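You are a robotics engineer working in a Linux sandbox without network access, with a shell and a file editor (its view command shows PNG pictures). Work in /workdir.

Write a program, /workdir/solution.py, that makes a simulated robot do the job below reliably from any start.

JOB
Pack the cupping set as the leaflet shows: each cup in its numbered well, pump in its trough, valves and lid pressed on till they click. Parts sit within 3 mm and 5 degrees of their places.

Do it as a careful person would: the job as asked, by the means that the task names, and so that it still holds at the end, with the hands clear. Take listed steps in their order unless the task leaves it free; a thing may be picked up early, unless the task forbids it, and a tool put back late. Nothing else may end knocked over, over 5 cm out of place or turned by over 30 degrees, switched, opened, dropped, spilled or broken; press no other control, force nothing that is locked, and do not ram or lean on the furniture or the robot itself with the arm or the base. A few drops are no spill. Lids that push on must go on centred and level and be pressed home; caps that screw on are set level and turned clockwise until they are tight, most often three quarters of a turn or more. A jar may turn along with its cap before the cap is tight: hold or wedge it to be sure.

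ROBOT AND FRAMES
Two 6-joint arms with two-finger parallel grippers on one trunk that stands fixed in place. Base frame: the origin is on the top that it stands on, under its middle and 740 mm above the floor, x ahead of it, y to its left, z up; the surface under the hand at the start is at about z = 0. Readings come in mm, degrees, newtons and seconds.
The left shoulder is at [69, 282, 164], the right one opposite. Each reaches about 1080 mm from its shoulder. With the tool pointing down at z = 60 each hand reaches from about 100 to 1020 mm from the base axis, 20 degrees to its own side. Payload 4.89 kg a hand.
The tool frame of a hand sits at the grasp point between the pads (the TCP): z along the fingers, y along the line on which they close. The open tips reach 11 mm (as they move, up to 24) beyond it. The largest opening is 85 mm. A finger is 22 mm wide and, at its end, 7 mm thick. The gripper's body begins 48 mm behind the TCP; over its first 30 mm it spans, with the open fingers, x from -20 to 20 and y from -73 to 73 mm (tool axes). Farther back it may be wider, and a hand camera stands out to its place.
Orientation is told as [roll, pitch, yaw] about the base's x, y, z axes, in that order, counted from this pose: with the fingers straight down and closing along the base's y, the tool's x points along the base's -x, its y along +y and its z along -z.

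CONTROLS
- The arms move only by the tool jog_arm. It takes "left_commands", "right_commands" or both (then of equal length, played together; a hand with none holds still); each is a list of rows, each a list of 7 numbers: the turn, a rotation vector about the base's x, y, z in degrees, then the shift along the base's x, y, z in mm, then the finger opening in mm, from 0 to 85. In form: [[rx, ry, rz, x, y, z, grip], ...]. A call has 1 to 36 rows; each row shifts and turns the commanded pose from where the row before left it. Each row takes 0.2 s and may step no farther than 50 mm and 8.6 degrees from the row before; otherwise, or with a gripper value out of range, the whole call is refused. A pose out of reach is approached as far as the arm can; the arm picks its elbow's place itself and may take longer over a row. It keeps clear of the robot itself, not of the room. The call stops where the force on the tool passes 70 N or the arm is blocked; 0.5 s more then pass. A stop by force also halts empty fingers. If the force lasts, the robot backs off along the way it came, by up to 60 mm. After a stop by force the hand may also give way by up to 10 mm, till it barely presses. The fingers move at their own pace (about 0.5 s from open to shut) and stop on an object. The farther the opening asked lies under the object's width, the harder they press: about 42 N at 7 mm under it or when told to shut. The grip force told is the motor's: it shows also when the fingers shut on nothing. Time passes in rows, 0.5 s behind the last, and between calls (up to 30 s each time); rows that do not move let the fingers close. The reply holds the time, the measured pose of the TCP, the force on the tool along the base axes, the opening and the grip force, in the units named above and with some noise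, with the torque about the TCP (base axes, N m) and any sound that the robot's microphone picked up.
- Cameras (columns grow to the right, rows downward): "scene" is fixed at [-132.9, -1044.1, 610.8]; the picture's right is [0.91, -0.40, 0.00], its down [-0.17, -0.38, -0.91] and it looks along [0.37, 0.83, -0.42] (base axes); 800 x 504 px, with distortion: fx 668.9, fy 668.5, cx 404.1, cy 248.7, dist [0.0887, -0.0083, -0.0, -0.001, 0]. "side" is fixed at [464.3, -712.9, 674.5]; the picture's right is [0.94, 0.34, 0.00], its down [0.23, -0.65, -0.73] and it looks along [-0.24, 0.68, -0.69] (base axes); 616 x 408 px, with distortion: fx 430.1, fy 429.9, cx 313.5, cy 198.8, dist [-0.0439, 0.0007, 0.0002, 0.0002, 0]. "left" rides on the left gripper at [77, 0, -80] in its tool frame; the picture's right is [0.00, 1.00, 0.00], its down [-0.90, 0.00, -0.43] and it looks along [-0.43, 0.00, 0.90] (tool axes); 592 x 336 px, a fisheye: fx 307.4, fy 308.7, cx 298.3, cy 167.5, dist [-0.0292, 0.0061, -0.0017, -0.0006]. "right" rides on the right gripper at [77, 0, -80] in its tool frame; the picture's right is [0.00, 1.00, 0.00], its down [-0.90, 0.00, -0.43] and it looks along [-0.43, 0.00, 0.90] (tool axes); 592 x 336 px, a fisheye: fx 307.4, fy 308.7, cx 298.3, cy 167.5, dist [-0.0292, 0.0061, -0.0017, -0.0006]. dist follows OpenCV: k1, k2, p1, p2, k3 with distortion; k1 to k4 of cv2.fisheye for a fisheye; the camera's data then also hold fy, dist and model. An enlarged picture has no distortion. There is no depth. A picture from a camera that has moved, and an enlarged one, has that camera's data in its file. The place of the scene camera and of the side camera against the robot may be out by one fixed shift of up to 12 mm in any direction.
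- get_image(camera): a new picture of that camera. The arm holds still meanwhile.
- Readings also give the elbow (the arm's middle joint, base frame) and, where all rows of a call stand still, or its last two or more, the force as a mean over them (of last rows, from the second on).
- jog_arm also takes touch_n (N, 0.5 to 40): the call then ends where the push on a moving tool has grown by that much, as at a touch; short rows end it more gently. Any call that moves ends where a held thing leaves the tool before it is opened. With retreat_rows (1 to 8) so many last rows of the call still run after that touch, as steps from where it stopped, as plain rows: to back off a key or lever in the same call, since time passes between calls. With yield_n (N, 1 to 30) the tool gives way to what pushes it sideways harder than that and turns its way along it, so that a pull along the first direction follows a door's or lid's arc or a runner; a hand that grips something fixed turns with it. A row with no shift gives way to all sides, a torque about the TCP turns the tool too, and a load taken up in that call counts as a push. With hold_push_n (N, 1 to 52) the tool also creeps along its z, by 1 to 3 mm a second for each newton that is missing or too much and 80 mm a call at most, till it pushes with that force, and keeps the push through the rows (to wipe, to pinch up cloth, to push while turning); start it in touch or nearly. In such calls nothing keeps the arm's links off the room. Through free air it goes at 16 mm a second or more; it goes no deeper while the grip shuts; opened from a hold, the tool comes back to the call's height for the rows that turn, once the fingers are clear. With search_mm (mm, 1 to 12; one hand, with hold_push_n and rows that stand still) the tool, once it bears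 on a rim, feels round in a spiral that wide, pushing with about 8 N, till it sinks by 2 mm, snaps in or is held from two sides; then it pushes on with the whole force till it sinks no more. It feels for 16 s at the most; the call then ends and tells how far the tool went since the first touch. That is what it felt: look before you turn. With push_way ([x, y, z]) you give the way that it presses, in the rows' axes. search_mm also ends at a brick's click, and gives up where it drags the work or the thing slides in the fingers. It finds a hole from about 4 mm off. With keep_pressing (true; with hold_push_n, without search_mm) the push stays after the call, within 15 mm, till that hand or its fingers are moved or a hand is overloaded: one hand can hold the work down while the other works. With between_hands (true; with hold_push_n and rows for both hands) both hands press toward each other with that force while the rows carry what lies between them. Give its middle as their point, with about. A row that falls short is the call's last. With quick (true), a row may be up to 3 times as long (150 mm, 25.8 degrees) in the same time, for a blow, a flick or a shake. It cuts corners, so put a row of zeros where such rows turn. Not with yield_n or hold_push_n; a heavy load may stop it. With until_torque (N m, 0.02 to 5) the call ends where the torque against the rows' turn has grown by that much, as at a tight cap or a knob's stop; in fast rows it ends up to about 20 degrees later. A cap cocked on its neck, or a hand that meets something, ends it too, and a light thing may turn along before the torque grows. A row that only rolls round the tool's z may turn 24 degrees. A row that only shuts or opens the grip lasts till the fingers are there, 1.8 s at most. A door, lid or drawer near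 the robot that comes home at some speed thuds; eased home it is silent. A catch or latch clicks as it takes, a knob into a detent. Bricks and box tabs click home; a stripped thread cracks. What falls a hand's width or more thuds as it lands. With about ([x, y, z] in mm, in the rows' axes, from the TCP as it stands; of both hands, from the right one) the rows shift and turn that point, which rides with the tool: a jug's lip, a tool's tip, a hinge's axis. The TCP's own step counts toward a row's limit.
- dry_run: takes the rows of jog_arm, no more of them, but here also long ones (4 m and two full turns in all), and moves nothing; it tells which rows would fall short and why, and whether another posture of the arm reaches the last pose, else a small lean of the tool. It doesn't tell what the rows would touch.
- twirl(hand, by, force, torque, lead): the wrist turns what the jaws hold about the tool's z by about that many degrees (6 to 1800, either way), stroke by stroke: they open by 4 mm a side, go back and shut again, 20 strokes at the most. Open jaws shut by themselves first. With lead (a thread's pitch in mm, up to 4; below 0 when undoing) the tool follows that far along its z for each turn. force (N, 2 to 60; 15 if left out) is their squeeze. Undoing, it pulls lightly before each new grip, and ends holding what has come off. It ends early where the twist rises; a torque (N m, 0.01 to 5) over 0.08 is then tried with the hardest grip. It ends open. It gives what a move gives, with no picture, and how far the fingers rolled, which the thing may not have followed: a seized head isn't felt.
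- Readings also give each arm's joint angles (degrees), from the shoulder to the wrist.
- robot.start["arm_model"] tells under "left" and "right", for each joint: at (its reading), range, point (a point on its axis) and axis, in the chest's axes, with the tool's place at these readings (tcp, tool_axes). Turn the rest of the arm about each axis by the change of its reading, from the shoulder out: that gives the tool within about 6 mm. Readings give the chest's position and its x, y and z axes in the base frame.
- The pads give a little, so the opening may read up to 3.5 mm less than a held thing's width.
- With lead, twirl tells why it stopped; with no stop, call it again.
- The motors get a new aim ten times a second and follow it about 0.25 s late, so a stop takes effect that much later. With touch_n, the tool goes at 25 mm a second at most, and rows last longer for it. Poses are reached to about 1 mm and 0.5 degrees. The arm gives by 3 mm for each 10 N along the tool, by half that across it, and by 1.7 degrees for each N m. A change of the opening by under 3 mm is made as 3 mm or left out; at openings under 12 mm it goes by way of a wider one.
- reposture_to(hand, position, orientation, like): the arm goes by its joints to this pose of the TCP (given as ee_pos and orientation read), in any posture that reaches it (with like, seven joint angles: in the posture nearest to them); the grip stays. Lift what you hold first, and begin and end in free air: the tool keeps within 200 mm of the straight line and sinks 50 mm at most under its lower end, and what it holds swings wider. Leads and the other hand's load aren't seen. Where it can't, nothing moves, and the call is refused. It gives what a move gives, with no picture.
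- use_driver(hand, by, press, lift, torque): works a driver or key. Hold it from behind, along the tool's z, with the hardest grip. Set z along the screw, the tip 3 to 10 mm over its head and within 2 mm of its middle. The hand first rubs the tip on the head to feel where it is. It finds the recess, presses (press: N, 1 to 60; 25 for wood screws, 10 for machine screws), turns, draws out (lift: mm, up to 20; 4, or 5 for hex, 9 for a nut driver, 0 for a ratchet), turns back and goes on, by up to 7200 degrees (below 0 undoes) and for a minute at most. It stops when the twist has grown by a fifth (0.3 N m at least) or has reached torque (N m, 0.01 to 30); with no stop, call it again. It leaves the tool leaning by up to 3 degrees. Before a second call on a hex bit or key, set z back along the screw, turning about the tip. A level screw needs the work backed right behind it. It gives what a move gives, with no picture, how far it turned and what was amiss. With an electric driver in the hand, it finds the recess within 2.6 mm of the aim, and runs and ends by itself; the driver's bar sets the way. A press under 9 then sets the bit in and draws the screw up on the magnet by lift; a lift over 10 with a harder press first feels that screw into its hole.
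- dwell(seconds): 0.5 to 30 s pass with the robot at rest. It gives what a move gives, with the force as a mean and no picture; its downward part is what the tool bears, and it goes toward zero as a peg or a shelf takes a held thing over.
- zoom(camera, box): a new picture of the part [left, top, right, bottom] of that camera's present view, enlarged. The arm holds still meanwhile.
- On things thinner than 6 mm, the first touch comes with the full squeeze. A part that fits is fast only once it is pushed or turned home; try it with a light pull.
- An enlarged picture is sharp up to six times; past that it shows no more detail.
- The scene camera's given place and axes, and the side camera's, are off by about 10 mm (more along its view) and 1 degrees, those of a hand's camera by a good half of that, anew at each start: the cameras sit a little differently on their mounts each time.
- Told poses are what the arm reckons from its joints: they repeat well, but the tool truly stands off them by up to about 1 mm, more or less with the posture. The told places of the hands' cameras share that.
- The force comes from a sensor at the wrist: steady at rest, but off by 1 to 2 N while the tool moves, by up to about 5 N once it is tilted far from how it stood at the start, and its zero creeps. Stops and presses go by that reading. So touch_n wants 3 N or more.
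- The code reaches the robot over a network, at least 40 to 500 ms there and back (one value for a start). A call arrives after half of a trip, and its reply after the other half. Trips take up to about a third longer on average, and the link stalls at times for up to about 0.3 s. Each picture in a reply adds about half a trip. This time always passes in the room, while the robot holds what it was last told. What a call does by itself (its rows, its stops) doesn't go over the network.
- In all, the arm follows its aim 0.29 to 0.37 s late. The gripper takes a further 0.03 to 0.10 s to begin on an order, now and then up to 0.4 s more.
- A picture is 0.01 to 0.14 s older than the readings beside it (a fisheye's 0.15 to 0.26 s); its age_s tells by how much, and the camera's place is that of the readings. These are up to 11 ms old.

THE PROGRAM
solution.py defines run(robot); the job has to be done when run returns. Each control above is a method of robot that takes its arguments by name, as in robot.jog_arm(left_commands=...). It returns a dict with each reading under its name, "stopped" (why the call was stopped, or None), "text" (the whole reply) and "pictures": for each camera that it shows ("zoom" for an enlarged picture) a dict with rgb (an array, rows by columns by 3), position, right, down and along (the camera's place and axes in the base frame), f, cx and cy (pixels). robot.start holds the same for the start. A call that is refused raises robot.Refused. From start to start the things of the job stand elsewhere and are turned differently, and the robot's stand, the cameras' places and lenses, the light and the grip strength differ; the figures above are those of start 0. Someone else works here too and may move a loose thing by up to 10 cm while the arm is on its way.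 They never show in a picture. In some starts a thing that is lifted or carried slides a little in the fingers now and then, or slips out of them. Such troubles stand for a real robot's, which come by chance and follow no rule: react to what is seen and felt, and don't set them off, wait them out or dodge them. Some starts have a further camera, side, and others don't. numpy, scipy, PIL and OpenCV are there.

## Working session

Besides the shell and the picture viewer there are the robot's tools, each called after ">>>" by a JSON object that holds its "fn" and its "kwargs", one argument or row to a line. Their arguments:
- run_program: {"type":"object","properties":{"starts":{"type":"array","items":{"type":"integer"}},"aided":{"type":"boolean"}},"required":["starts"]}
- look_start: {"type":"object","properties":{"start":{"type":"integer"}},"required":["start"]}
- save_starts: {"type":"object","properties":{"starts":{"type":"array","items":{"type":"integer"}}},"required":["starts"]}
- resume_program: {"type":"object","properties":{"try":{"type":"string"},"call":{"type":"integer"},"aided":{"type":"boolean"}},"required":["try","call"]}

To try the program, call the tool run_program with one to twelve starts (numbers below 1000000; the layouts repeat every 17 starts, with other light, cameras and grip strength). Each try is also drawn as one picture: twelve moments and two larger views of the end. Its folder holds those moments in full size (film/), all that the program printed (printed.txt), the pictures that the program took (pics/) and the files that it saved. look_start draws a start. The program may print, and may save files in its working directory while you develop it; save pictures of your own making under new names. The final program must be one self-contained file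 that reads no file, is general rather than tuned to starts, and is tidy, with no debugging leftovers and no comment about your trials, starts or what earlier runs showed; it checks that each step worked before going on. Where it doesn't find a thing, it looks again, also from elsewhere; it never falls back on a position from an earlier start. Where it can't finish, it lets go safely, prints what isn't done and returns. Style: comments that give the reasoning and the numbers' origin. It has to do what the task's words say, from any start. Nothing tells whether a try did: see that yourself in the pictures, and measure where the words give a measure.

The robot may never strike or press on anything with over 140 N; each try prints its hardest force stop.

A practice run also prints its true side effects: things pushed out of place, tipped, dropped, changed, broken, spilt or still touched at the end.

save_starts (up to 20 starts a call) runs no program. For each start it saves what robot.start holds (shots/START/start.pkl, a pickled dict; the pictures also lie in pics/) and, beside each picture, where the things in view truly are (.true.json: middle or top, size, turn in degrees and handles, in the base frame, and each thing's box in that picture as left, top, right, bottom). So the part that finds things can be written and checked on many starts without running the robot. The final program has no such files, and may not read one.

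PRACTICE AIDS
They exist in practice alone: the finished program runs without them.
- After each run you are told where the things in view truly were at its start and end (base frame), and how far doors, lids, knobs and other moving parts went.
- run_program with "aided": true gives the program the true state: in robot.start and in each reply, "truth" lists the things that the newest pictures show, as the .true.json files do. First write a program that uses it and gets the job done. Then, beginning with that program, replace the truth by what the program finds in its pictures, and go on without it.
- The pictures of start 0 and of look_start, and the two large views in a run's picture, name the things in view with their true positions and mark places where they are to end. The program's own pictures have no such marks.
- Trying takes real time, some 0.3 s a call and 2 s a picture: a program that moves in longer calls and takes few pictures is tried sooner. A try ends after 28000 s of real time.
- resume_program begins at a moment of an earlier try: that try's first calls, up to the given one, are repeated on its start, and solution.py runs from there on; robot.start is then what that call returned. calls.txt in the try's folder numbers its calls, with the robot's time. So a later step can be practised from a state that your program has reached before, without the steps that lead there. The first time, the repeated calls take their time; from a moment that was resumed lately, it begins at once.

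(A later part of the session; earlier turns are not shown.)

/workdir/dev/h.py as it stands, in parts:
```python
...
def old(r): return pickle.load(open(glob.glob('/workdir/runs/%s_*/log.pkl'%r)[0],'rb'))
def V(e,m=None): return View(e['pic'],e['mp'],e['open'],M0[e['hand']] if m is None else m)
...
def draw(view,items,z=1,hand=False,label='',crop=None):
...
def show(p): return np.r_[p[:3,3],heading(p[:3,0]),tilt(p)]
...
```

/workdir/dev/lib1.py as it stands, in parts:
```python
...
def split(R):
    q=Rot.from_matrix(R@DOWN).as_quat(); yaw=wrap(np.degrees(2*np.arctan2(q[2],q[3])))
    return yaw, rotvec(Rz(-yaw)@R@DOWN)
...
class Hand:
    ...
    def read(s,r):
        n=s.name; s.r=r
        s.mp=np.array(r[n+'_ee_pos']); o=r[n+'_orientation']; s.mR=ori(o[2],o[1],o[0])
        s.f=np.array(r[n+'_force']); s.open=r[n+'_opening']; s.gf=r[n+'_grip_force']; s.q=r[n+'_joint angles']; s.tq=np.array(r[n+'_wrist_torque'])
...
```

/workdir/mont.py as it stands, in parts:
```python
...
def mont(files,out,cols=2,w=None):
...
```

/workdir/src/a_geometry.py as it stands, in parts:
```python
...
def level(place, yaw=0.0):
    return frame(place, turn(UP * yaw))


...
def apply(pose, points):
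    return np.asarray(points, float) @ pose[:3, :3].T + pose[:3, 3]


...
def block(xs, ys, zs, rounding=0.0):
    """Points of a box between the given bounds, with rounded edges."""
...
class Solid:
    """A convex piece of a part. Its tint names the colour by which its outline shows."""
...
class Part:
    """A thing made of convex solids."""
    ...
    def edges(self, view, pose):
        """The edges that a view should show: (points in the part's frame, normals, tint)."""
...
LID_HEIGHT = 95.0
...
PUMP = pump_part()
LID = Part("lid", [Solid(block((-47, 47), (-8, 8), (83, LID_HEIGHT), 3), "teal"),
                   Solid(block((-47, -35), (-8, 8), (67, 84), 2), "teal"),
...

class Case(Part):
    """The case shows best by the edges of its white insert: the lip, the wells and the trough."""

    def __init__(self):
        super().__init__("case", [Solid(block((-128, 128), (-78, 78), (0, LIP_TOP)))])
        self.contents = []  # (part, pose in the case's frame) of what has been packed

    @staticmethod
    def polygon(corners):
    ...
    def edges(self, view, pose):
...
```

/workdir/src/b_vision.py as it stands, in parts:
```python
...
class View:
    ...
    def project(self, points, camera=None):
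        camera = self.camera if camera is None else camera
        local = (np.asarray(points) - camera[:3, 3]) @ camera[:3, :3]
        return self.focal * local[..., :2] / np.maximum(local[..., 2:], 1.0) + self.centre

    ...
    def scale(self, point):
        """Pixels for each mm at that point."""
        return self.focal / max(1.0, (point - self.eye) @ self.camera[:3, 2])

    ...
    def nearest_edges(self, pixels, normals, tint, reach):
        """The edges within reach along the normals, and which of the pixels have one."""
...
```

```bash
cd /workdir; cat dev/show.py mont.py; cat dev/e10.py; cat dev/e9.py; python - <<'E'
exec(open('/workdir/dev/h.py').read())
for r in ('003','004','008','009','010','012','013'):
    L=old(r); print(r,[(i,e['tag'],e['hand'][0],e['pic']['rgb'].shape[0]) for i,e in enumerate(L)])
E
cat shots/0/pics/*right.true.json | head -c 2500; ls shots/0 shots/0/pics
```

```text
import sys; sys.path.insert(0,'dev')
from ov import *
import glob
LOG=pickle.load(open(glob.glob('runs/%s_*/log.pkl'%sys.argv[1])[0],'rb'))
sel=sys.argv[4:]
ims=[]
for i,e in enumerate(LOG):
    if not sel or any(e['tag'].startswith(s) or s==str(i) for s in sel):
        im=e['pic']['rgb'][:,:,::-1].copy(); cv2.putText(im,'%d %s'%(i,e['tag']),(4,18),0,.6,(0,255,0),2); ims.append(im)
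mont(ims,'view/a.png',int(sys.argv[2]),int(sys.argv[3]))
import sys,cv2,numpy as np
def mont(files,out,cols=2,w=None):
    ims=[cv2.imread(f) if isinstance(f,str) else f for f in files]
    if w: ims=[cv2.resize(i,(w,int(i.shape[0]*w/i.shape[1])),interpolation=cv2.INTER_AREA if w<i.shape[1] else cv2.INTER_CUBIC) for i in ims]
    H=max(i.shape[0] for i in ims);W=max(i.shape[1] for i in ims)
    rows=-(-len(ims)//cols)
    M=np.zeros((rows*H,cols*W,3),np.uint8)
    for k,i in enumerate(ims):
        r,c=divmod(k,cols);M[r*H:r*H+i.shape[0],c*W:c*W+i.shape[1]]=i
        if isinstance(files[k],str): cv2.putText(M,files[k].split('/')[-1][:-4],(c*W+4,r*H+14),0,.45,(0,255,0),1)
    cv2.imwrite(out,M)
if __name__=='__main__':
    mont(sys.argv[4:],sys.argv[1],int(sys.argv[2]),int(sys.argv[3]) or None)
def tr(H,*keys): print([(t['name'][-8:],t['centre'],t['yaw'],t['tilt'],t['foot_top_z']) for t in H.truth if any(t['name'].endswith(k) for k in keys)])
def run(robot):
    L,R=Hand(robot,'left'),Hand(robot,'right')
    C=np.array([282,50,0.]); cy=-27
    L.go([400,400,330]); R.go([380,-250,300])
    c=np.array([316,-323,0.]); w=44; z=4+31+tip(w)
    R.go(c+UP*130,ori(-62),grip=60); R.go(c+UP*z,step=20); R.squeeze(w-8); R.show('grip'); R.go(c+UP*(z+85))
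    W=C+Rz(cy)@WELLS[2]; R.go(W+UP*(z+85),ori(cy))
    for d in ([0,1.5,0],[0,2.5,0],[0,3.5,0],[2,0,0],[3,0,0],[0,0,0]):
        d=Rz(cy)@d; R.fine(W+d+UP*(z+28)); R.go(W+d+UP*(z-5),step=5,still=0,touch_n=5); R.show('cup foot %.1f off %s'%(R.mp[2]-z+4,Rz(-cy)@(R.mp-W))); R.go(R.p+UP*30); R.rebase()
    R.go(c+UP*(z+85)); R.go(c+UP*z); R.squeeze(60); R.go(c+UP*150); R.go([330,-450,330])
    P=np.array([273,325,18.]); py=73
    O=ori(py,-25,-3); g=P+Rz(py)@[-10,0,0]-O[:,2]*(tip(28)-3)
    L.go([350,250,250],O,grip=38); L.go(g+UP*110); L.zoom([100,20,492,316],'prepump')
    L.go(g,step=15,touch_n=6); L.show('down'); L.squeeze(18); L.show('grip')
    L.go(g+UP*130,step=30); L.show('up'); L.image('heldpump'); L.zoom([150,60,442,336],'heldpump'); tr(L,'pump','lid')
    O=ori(cy,-25,-3); T=C+Rz(cy)@[-41.5,-40,0]; g=T-O[:,2]*(tip(28)-3)
    L.go(g+UP*150,O); L.zoom([100,20,492,316],'highpump')
    L.fine(g+UP*60); L.zoom([100,20,492,316],'hoverpump'); tr(L,'pump')
    L.go(g+UP*15,step=5,still=0,touch_n=5); L.show('touch, axis z %.1f'%(L.mp[2]-g[2])); L.image('touch'); tr(L,'pump')
    L.squeeze(36); L.image('open'); tr(L,'pump'); L.go(L.p+UP*130)
    L.view(C+UP*30,300,cy+90); L.zoom_at(C+UP*30,150,'pump in'); tr(L,'pump','case')
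    D=np.array([421,365,14.]); ly=88
    O=ori(ly); g=D+UP*(95-16+tip(12))
    L.go(L.p*[1,1,0]+UP*250); L.go(g+UP*110,O,grip=40); 
    L.fine(g); L.squeeze(0); L.show('grip'); L.go(g+UP*120,step=30)
    g=C+UP*(95-16+tip(12)); O=ori(cy)
    L.go(g+UP*120,O)
    for d,a in (([0,1.5,0],0),([0,-1.5,0],0),([0,3,0],0),([1.5,0,0],0),([-1.5,0,0],0),([3,0,0],0),([0,0,0],1),([0,0,0],-1),([0,0,0],2)):
        d=Rz(cy)@d; L.fine(g+d+UP*42,ori(cy+a)); L.go(g+d+UP*20,step=5,still=0,touch_n=6); L.show('lid foot %.1f off %s'%(L.mp[2]-g[2],Rz(-cy)@(L.mp-g))); L.image('touchlid'); tr(L,'lid','case'); L.go(L.p+UP*16); L.rebase()
    save()
def tr(H,*keys): print([(t['name'][-8:],t['centre'],t['yaw'],t['tilt'],t['foot_top_z']) for t in H.truth if any(t['name'].endswith(k) for k in keys)])
def run(robot):
    L,R=Hand(robot,'left'),Hand(robot,'right')
    C=np.array([282,50,0.]); cy=-27
    R.go([330,-450,330]); L.go([400,300,330])
    P=np.array([273,325,18.]); py=73
    O=ori(py,-18,-5); print(O[:,2]); g=P+Rz(py)@[0,0,0]-O[:,2]*(tip(28)-4)
    L.go(g-O[:,2]*120,O,grip=38); L.zoom([100,20,492,316],'prepump')
    L.go(g,step=15,touch_n=6); L.show('down'); L.squeeze(18); L.show('grip')
    L.go(g-O[:,2]*130,step=30); L.show('up'); L.image('heldpump'); L.zoom([150,60,442,336],'heldpump'); tr(L,'pump','lid')
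    O=ori(cy,-18,-5); T=C+Rz(cy)@[-31.5,-40,0]; g=T-O[:,2]*(tip(28)-4)
    L.go(g+UP*150,O); L.zoom([100,20,492,316],'highpump')
    L.fine(g+UP*60); L.zoom([100,20,492,316],'hoverpump'); tr(L,'pump')
    L.go(g+UP*15,step=5,still=0,touch_n=5); L.show('touch, axis z %.1f'%(L.mp[2]-g[2])); L.image('touch'); tr(L,'pump')
    L.squeeze(36); L.image('open'); tr(L,'pump'); L.go(L.p+UP*130)
    L.view(C+UP*30,300,cy+90); L.zoom_at(C+UP*30,150,'pump in'); tr(L,'pump','case')
    D=np.array([421,365,14.]); ly=88
    O=ori(ly); g=D+UP*(95-16+tip(12))
    L.go(L.p*[1,1,0]+UP*250); L.go(g+UP*110,O,grip=40); L.zoom([100,20,492,316],'prelid')
    L.go(g,step=15,touch_n=6); L.show('down'); L.squeeze(0); L.show('grip'); L.image('griplid')
    L.go(g+UP*120,step=30); L.show('up'); L.image('heldlid'); L.zoom([150,60,442,336],'heldlid'); tr(L,'lid')
    g=C+UP*(95-16+tip(12)); O=ori(cy)
    L.go(g+UP*120,O); L.image('highlid'); tr(L,'lid')
    L.fine(g+UP*45); L.image('hoverlid'); tr(L,'lid')
    L.go(g+UP*10,step=5,still=0,touch_n=5); L.show('touch, foot z %.1f'%(L.mp[2]-g[2])); L.image('touchlid'); tr(L,'lid')
    for F in (10,20,30,40,50):
        L.jog([[0]*7]*6,hold_push_n=F,push_way=[0,0,-1]); L.show('push %d, foot %.1f'%(F,L.mp[2]-g[2])); L.image('push'); tr(L,'lid')
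        if L.r.get('heard'): break
    L.jog([[0,0,0,0,0,F*.37,0]]+[[0]*7]*2); L.show('eased'); L.rebase(); L.squeeze(40); L.go(L.p+UP*100)
    L.view(C+UP*50,330,cy+90,-30); L.zoom_at(C+UP*50,160,'lid on'); tr(L,'lid','case','pump')
    save()
003 [(0, 'over', 'r', 336), (1, 'largest suction cup', 'r', 592), (2, 'smallest suction cup', 'r', 592), (3, 'yellow valve', 'r', 592), (4, 'large side', 'r', 592), (5, 'over', 'l', 336), (6, 'pump', 'l', 592), (7, 'pump', 'l', 592), (8, 'lid', 'l', 592)]
004 [(0, 'case', 'r', 592), (1, 'case', 'r', 592), (2, 'case', 'r', 592), (3, 'case', 'r', 592), (4, 'case', 'r', 592), (5, 'case', 'r', 592), (6, 'case', 'r', 592), (7, 'corner', 'r', 592), (8, 'trough', 'r', 592), (9, 'valve side', 'r', 592), (10, 'fingers', 'r', 592), (11, 'fingers', 'r', 592), (12, 'fingers', 'r', 592), (13, 'lid', 'l', 592), (14, 'lid', 'l', 592), (15, 'lid', 'l', 592), (16, 'lid corner', 'l', 592), (17, 'case', 'l', 592), (18, 'case', 'l', 592), (19, 'case', 'l', 592), (20, 'case', 'l', 592), (21, 'case', 'l', 592), (22, 'case', 'l', 592)]
008 [(0, 'largest suction cup', 'r', 592), (1, 'largest suction cup', 'r', 592), (2, 'smallest suction cup', 'r', 592), (3, 'smallest suction cup', 'r', 592), (4, 'middle suction cup', 'r', 592), (5, 'middle suction cup', 'r', 592), (6, 'large suction cup', 'r', 592), (7, 'large suction cup', 'r', 592), (8, 'small suction cup', 'r', 592), (9, 'small suction cup', 'r', 592), (10, 'valve', 'r', 592), (11, 'valve', 'r', 592), (12, 'fingers', 'r', 592), (13, 'fingers', 'r', 592), (14, 'fingers', 'r', 592), (15, 'fingers', 'r', 592), (16, 'fingers', 'r', 592), (17, 'pump', 'l', 592), (18, 'pump', 'l', 592), (19, 'pump', 'l', 592), (20, 'lid', 'l', 592), (21, 'lid', 'l', 592), (22, 'lid', 'l', 592), (23, 'lid', 'l', 592)]
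009 [(0, 'precup0', 'r', 592), (1, 'held0', 'r', 592), (2, 'high0', 'r', 592), (3, 'hover0', 'r', 592), (4, 'precup1', 'r', 592), (5, 'held1', 'r', 592), (6, 'high1', 'r', 592), (7, 'hover1', 'r', 592), (8, 'precup2', 'r', 592), (9, 'held2', 'r', 592), (10, 'high2', 'r', 592), (11, 'hover2', 'r', 592), (12, 'precup3', 'r', 592), (13, 'held3', 'r', 592), (14, 'high3', 'r', 592), (15, 'hover3', 'r', 592), (16, 'precup4', 'r', 592), (17, 'held4', 'r', 592), (18, 'high4', 'r', 592), (19, 'hover4', 'r', 592), (20, 'cups in', 'r', 592), (21, 'prevalve0', 'r', 592), (22, 'heldvalve0', 'r', 592), (23, 'hovervalve0', 'r', 592)]
010 [(0, 'prevalve1', 'r', 592), (1, 'heldvalve1', 'r', 592), (2, 'hovervalve1', 'r', 592), (3, 'valve loose1', 'r', 592), (4, 'valve on1', 'r', 592), (5, 'prevalve2', 'r', 592), (6, 'heldvalve2', 'r', 592), (7, 'hovervalve2', 'r', 592), (8, 'valve loose2', 'r', 592), (9, 'valve on2', 'r', 592), (10, 'prevalve3', 'r', 592), (11, 'heldvalve3', 'r', 592), (12, 'hovervalve3', 'r', 592), (13, 'valve loose3', 'r', 592), (14, 'valve on3', 'r', 592), (15, 'prevalve4', 'r', 592), (16, 'heldvalve4', 'r', 592), (17, 'hovervalve4', 'r', 592), (18, 'valve loose4', 'r', 592), (19, 'valve on4', 'r', 592)]
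012 [(0, 'prepump', 'l', 592), (1, 'heldpump', 'l', 336), (2, 'heldpump', 'l', 592), (3, 'highpump', 'l', 592), (4, 'hoverpump', 'l', 592), (5, 'touch', 'l', 336), (6, 'open', 'l', 336), (7, 'pump in', 'l', 592), (8, 'prelid', 'l', 592), (9, 'griplid', 'l', 336), (10, 'heldlid', 'l', 336), (11, 'heldlid', 'l', 592), (12, 'highlid', 'l', 336), (13, 'hoverlid', 'l', 336), (14, 'touchlid', 'l', 336), (15, 'push', 'l', 336), (16, 'push', 'l', 336), (17, 'push', 'l', 336), (18, 'lid on', 'l', 592)]
013 [(0, 'prepump', 'l', 592), (1, 'heldpump', 'l', 336), (2, 'heldpump', 'l', 592), (3, 'highpump', 'l', 592), (4, 'hoverpump', 'l', 592), (5, 'touch', 'l', 336), (6, 'open', 'l', 336), (7, 'pump in', 'l', 592), (8, 'touchlid', 'l', 336), (9, 'touchlid', 'l', 336), (10, 'touchlid', 'l', 336), (11, 'touchlid', 'l', 336), (12, 'touchlid', 'l', 336), (13, 'touchlid', 'l', 336), (14, 'touchlid', 'l', 336), (15, 'touchlid', 'l', 336), (16, 'touchlid', 'l', 336)]
{"time_s": 0.0, "things": [{"name": "cupping case", "centre": [282.0, 50.0, 17.0], "size": [260.0, 160.0, 34.0], "yaw": -27.0, "tilt": 0, "foot_top_z": [0.0, 34.0], "box": [317, -171, 585, 54]}, {"name": "largest suction cup", "centre": [387.0, -381.0, 36.0], "size": [58.0, 56.0, 64.0], "yaw": -107.0, "tilt": 0, "foot_top_z": [4.0, 68.0], "box": [45, -50, 119, 25]}, {"name": "large suction cup", "centre": [433.0, -228.0, 36.0], "size": [52.0, 50.0, 64.0], "yaw": -107.0, "tilt": 0, "foot_top_z": [4.0, 68.0], "box": [157, -27, 220, 29]}, {"name": "middle suction cup", "centre": [316.0, -323.0, 36.0], "size": [46.0, 44.0, 64.0], "yaw": -107.0, "tilt": 0, "foot_top_z": [4.0, 68.0], "box": [80, -108, 158, -38]}, {"name": "small suction cup", "centre": [415.0, -306.0, 36.0], "size": [40.0, 38.0, 64.0], "yaw": -107.0, "tilt": 0, "foot_top_z":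 [4.0, 68.0], "box": [99, -29, 157, 21]}, {"name": "smallest suction cup", "centre": [349.0, -229.0, 36.0], "size": [34.0, 32.0, 64.0], "yaw": -107.0, "tilt": 0, "foot_top_z": [4.0, 68.0], "box": [162, -90, 215, -43]}, {"name": "hand suction pump", "centre": [273.0, 325.0, 18.0], "size": [164.0, 56.0, 28.0], "yaw": 73.0, "tilt": 0, "foot_top_z": [4.0, 32.0], "box": [514, -106, 605, -4]}, {"name": "yellow valve", "centre": [264.0, -165.0, 15.0], "size": [15.0, 15.0, 22.0], "yaw": 73.0, "tilt": 0, "foot_top_z": [4.0, 26.0], "box": [243, -136, 260, -120]}, {"name": "yellow valve", "centre": [251.0, -209.0, 15.0], "size": [15.0, 15.0, 22.0], "yaw": 73.0, "tilt": 0, "foot_top_z": [4.0, 26.0], "box": [205, -141, 226, -123]}, {"name": "yellow valve", "centre": [238.0, -253.0, 15.0], "size": [15.0, 15.0, 22.0], "yaw": 73.0, "tilt": 0, "foot_top_z": [4.0, 26.0], "box": [169, -143, 195, -123]}, {"name": "yellow valve", "centre": [225.0, -297.0, 15.0], "size": [15.0, 15.0, 22.0], "yaw": 73.0, "tilt": 0, "foot_top_z": [4.0, 26.0], "box": [136, -144, 166, -121]}, {"name": "yellow valve", "centre": [211.0, -341.0, 15.0], "size": [15.0, 15.0, 22.0], "yaw": 73.0, "tilt": 0, "foot_top_z": [4.0, 26.0], "box": [106, -143, 140, -116]}, {"name": "cupping case lid", "centre": [421.0, 365.0, 62.0], "size": [260.0, 160.0, 95.0], "yaw": -92.0, "tilt": 0, "foot_top_z": [14.0, 109.0], "box": [496, -59, 633, 118]}, {"name": "cupping set leaflet", "centre": [635.0, 40.0, 133.0], "size": [420.0, 193.0, 265.0], "yaw": -90.0, "tilt": 0, "foot_top_z": [0.0, 265.0], "box": [202, 88, 621, 377]}, {"name": "black cupping tray", "centre": [319.0, -277.0, 6.0], "sshots/0:
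pics
start.pkl

shots/0/pics:
000_left.json
000_left.png
000_left.true.json
000_right.json
000_right.png
000_right.true.json
000_scene.json
000_scene.png
000_scene.true.json
000_side.json
000_side.png
000_side.true.json
```

View /workdir/start0/pics/000_side.png

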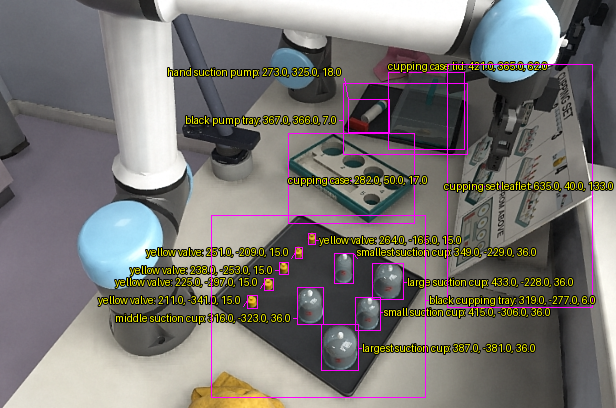

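```bash
cd /workdir; cat > dev/t4.py <<'E'
exec(open('/workdir/dev/h.py').read())
L8=old('008');L3=old('003');L12=old('012');L13=old('013');L4=old('004')
ims=[]
for e in (L3[6],L3[7],L8[17],L8[18],L8[19],L13[0]):
    v=V(e); p=level([273,325,18],73)
    s,q=fit([v],PUMP,p,[3,3,.3,.1,.1,3]); print(e['tag'],round(s,2),show(q))
    ims.append(draw(v,[(PUMP,q)],label='%.2f'%s))
mont(ims,'view/a.png',3,560)
ims=[]
for e in (L3[8],L4[13],L4[14],L8[20],L8[21],L12[8]):
    v=V(e); p=level([421,365,14],-92)
    s,q=fit([v],LID,p,[3,3,1,1,1,3]); print(e['tag'],round(s,2),show(q))
    ims.append(draw(v,[(LID,q)],label='%.2f'%s))
mont(ims,'view/b.png',3,560)
E
python dev/t4.py
```

```text
pump 0.76 [272.65 325.35  17.85  72.85   0.  ]
pump 0.82 [272.65 325.21  17.96  72.82   0.02]
pump 0.68 [273.44 324.66  18.17  72.71   0.07]
pump 0.81 [272.5  325.19  17.81  72.96   0.01]
pump 0.81 [272.64 325.64  17.9   73.05   0.01]
prepump 0.75 [273.18 325.09  18.01  72.86   0.02]
lid 0.76 [420.   363.85  12.92 -92.34   1.27]
lid 0.85 [419.59 365.31  12.09 -91.9    0.84]
lid 0.65 [421.45 366.32  12.6  -91.99   1.51]
lid 0.5 [422.4  365.69  13.61 -92.52   1.17]
lid 0.5 [419.38 363.28  14.75 -92.46   1.25]
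prelid 0.74 [420.34 364.82  12.66 -92.1    0.72]
```

View /workdir/view/a.png

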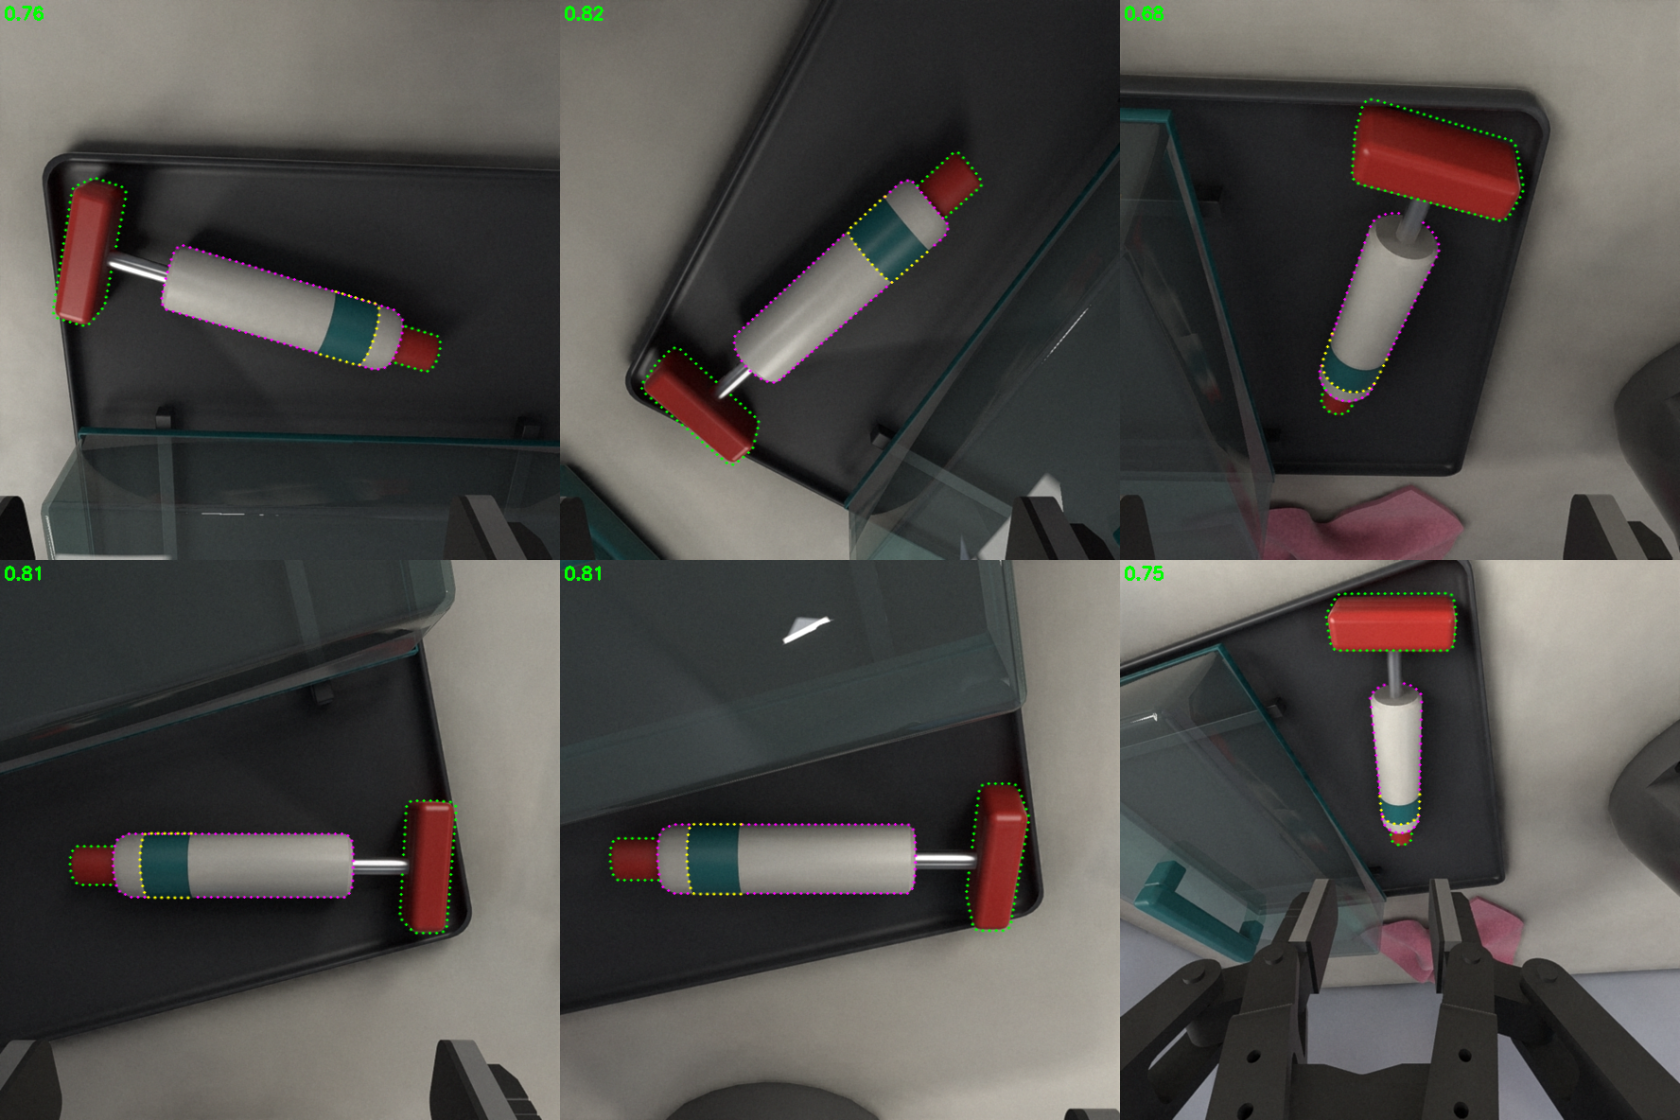

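View /workdir/view/b.png

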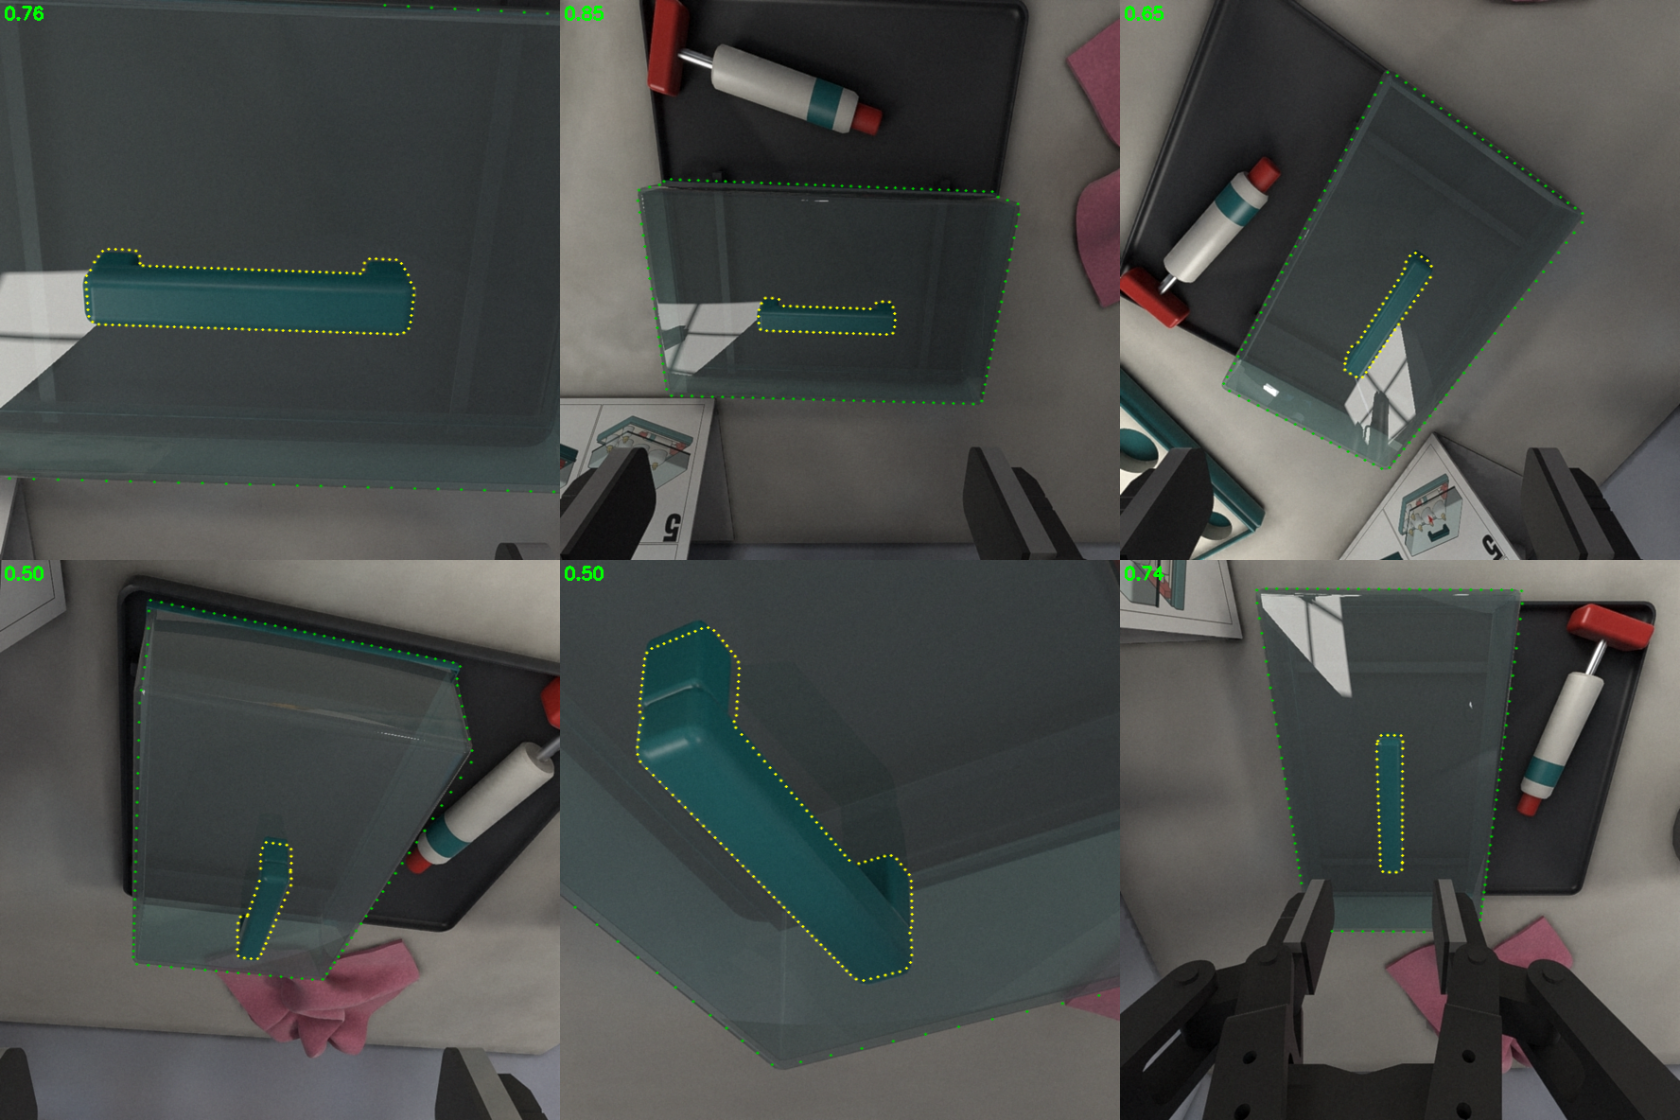

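```bash
cd /workdir; cat > dev/t5.py <<'E'
exec(open('/workdir/dev/h.py').read())
L8=old('008');L3=old('003');L12=old('012');L13=old('013');L4=old('004')
Es=(L3[8],L4[13],L4[14],L4[15],L4[16],L8[20],L8[21],L8[22],L8[23],L12[8])
Vs=[V(e) for e in Es]
names='hl hw ht hb hr px pb pr bx by bt br tx ty rx ry rt'.split()
g=np.array([47.5,8,95,83,3,35,67,2,128.5,78.5,67,3,128.5,78.5,130,80,6.])
def lid(g):
    d=dict(zip(names,g)); globals().update(d)
    body=np.vstack([block((-tx,tx),(-ty,ty),(bt-10,bt),max(br,.3)),block((-bx,bx),(-by,by),(3,4))])
    return Part('lid',[Solid(block((-hl,hl),(-hw,hw),(hb,ht),hr),'teal'),Solid(block((-hl,-px),(-hw,hw),(pb,hb+2),pr),'teal'),Solid(block((px,hl),(-hw,hw),(pb,hb+2),pr),'teal'),
     Solid(body,'glass'),Solid(block((-rx,rx),(-ry,ry),(0,rt)),'glass')])
P=[level([421,365,14],-92) for v in Vs]
def support(part,v,p,pairs):  # signed distance of measured edge pixel from model silhouette, via support function
    out=[]
    for k,(n,px_) in pairs.items():
        u=v.project(apply(p,part.solids[k].points)); out.append(((n@u.T).max(1)-(n*px_).sum(1)))
    return np.concatenate(out)
for it in range(5):
    part=lid(g); obs=[]
    for v,p in zip(Vs,P):
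        o={}
        sc=v.scale(apply(p,part.middle))
        for k,(pts,n,t) in enumerate(part.edges(v,p)):
            if len(pts):
                q,ok=v.nearest_edges(v.project(apply(p,pts)),n,t,max(2.5,(2.5 if it<3 else 1.2)*sc)); o[k]=(n[ok],q[ok])
        obs.append((o,sc))
    g0=g.copy()
    def res(x):
        part=lid(x[:len(g)]); D=x[len(g)+3:].reshape(-1,3); c=x[len(g):len(g)+3]
        return np.concatenate([support(part,v,level([421+c[0]+d[0],365+c[1]+d[1],14+d[2]],-92+c[2]),o)/sc for v,d,(o,sc) in zip(Vs,D,obs)]+[D.ravel()*1.5,(x[:len(g)]-g0)*.1,[(x[2]-95)*3]])
    if it==0: x=np.r_[g,np.zeros(3+3*len(Vs))]
    r=least_squares(res,x,loss='soft_l1',f_scale=.3,diff_step=None,max_nfev=8); x=r.x; g=x[:len(g)]
    c=x[len(g):len(g)+3]; P=[level([421+c[0]+d[0],365+c[1]+d[1],14+d[2]],-92+c[2]) for d in x[len(g)+3:].reshape(-1,3)]
    print({k:round(float(a),1) for k,a in zip(names,g)},c,np.median(abs(r.fun)))
print(x[len(g)+3:].reshape(-1,3))
mont([draw(v,[(lid(g),p)]) for v,p in list(zip(Vs,P))[3:9]],'view/b.png',3,560)
E
time python dev/t5.py
```

```text
{'hl': 47.3, 'hw': 7.4, 'ht': 95.3, 'hb': 81.8, 'hr': 2.3, 'px': 35.6, 'pb': 66.2, 'pr': 2.3, 'bx': 128.4, 'by': 78.3, 'bt': 65.4, 'br': 3.7, 'tx': 127.7, 'ty': 77.8, 'rx': 129.0, 'ry': 80.4, 'rt': 6.0} [ 0.16  0.23 -0.13] 0.21667904096565405
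{'hl': 47.5, 'hw': 7.4, 'ht': 95.0, 'hb': 80.3, 'hr': 3.0, 'px': 35.8, 'pb': 64.3, 'pr': 2.8, 'bx': 127.9, 'by': 78.3, 'bt': 64.2, 'br': 2.6, 'tx': 127.8, 'ty': 77.6, 'rx': 129.3, 'ry': 80.3, 'rt': 6.0} [0.28 0.2  0.1 ] 0.2208078120933906
{'hl': 47.5, 'hw': 7.4, 'ht': 95.1, 'hb': 80.0, 'hr': 3.2, 'px': 35.7, 'pb': 64.2, 'pr': 2.9, 'bx': 127.0, 'by': 77.8, 'bt': 64.7, 'br': 3.6, 'tx': 128.0, 'ty': 77.9, 'rx': 129.4, 'ry': 80.4, 'rt': 5.6} [0.36 0.22 0.24] 0.1864906729109391
{'hl': 47.6, 'hw': 7.5, 'ht': 95.1, 'hb': 79.8, 'hr': 3.4, 'px': 35.7, 'pb': 64.0, 'pr': 3.1, 'bx': 127.0, 'by': 77.8, 'bt': 64.7, 'br': 3.8, 'tx': 128.1, 'ty': 78.2, 'rx': 129.6, 'ry': 80.5, 'rt': 6.5} [0.31 0.26 0.28] 0.20163611059724873
{'hl': 47.6, 'hw': 7.5, 'ht': 95.1, 'hb': 79.7, 'hr': 3.5, 'px': 35.7, 'pb': 63.8, 'pr': 3.2, 'bx': 125.8, 'by': 78.0, 'bt': 64.8, 'br': 4.2, 'tx': 128.3, 'ty': 78.4, 'rx': 129.6, 'ry': 80.6, 'rt': 5.3} [0.31 0.25 0.3 ] 0.2101391575333481
[[-0.15  0.03 -0.08]
 [-0.98  0.08  0.63]
 [-0.3  -0.2  -1.6 ]
 [ 0.65 -0.03  0.1 ]
 [ 1.41  0.12  0.44]
 [ 0.83  1.01  0.12]
 [ 0.27 -0.26  0.94]
 [ 0.09 -0.07 -0.15]
 [-0.89  0.62 -0.04]
 [-0.22 -0.69  0.04]]
real	0m4.685s
user	0m6.873s
sys	0m0.168s
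```

View /workdir/view/b.png

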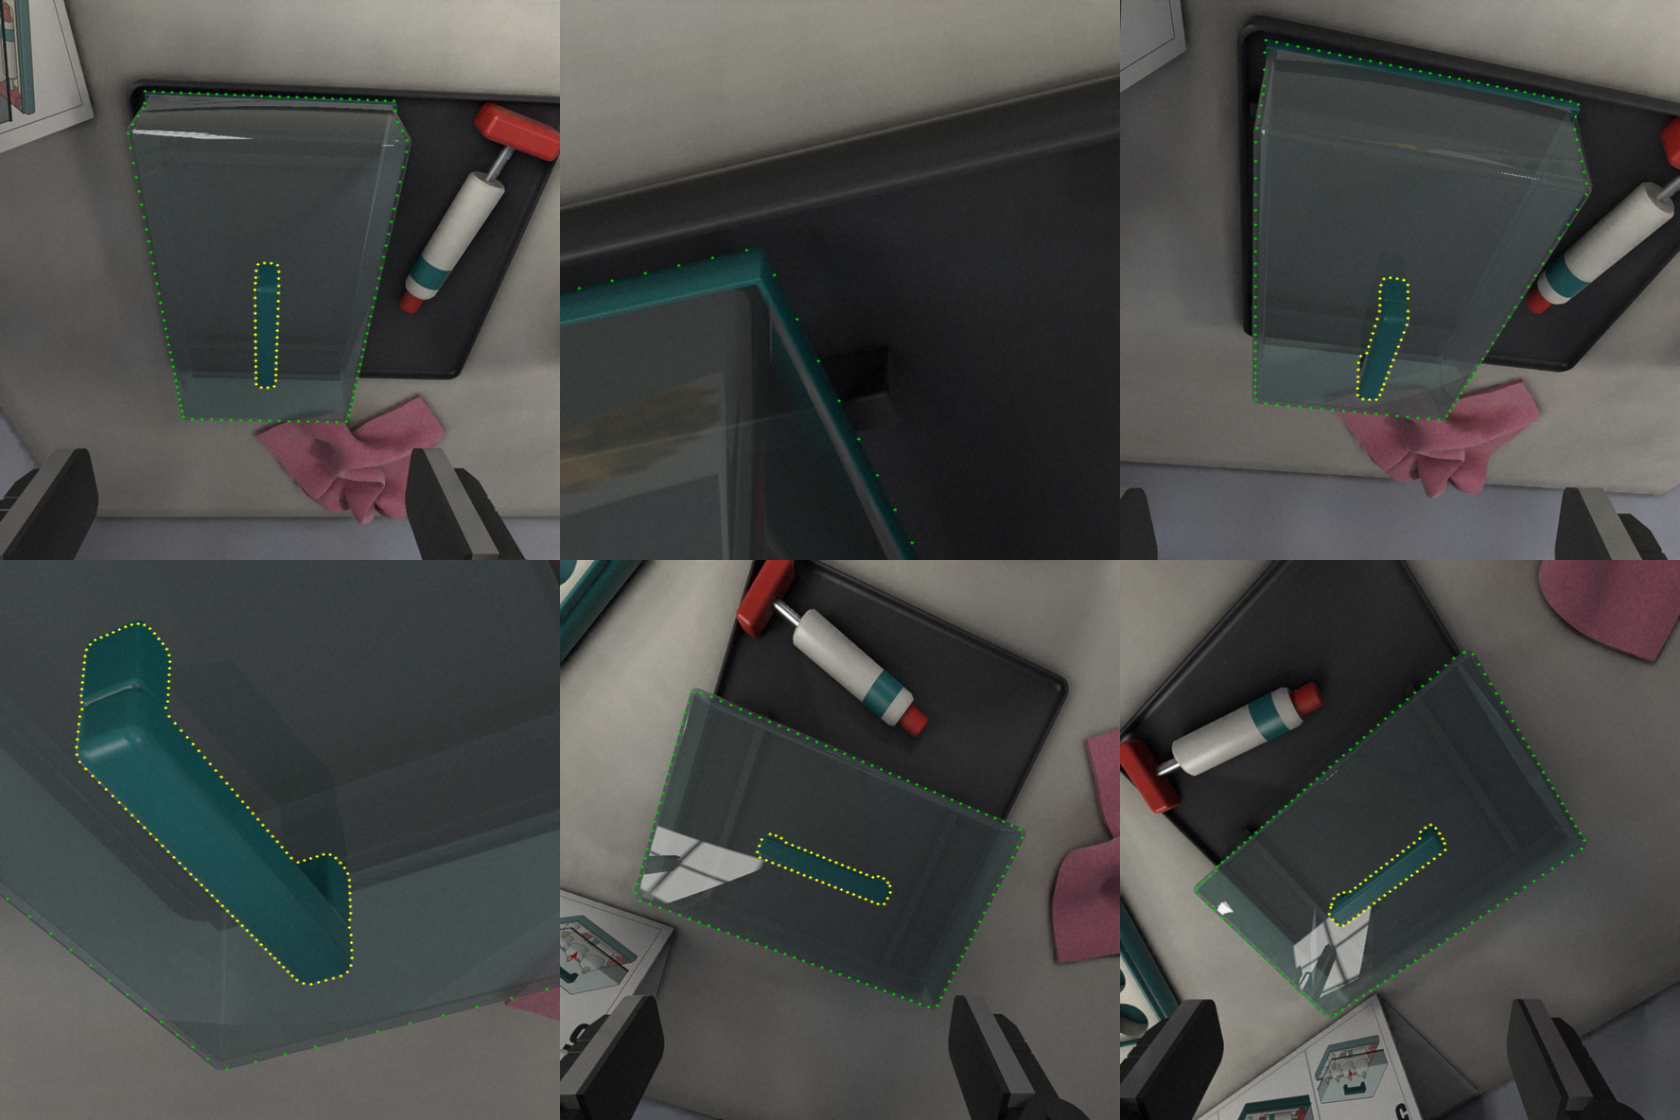

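```bash
cd /workdir; python - <<'E'
import re
s=open('src/a_geometry.py').read()
a=s.index('LID = Part('); b=s.index('class Case')
s=s[:a]+'''LID = Part("lid", [Solid(block((-47.5, 47.5), (-7.5, 7.5), (80, LID_HEIGHT), 3.3), "teal"),
                   Solid(block((-47.5, -35.5), (-7.5, 7.5), (64, 83), 3), "teal"),
                   Solid(block((35.5, 47.5), (-7.5, 7.5), (64, 83), 3), "teal"),
                   Solid(block((-128, 128), (-78, 78), (0, 64.5), 3.5), "glass"),
                   Solid(block((-130, 130), (-80, 80), (0, 5)), "glass")], width=16)


'''+s[b:]
open('src/a_geometry.py','w').write(s)
E
cat > dev/t6.py <<'E'
exec(open('/workdir/dev/h.py').read())
L8=old('008');L3=old('003');L9=old('009')
CP=[(387,-381),(433,-228),(316,-323),(415,-306),(349,-229)]
ims=[]
for e,k in ((L8[0],0),(L8[2],4),(L3[1],0),(L9[0],0),(L9[12],3),(L9[1],0),(L9[13],3),(L9[15],3),(L9[19],4)):
    v=V(e); ims.append(v.rgb[:,:,::-1].copy())
mont(ims,'view/a.png',3,520)
E
python dev/t6.py
```

```text
(no output)
```

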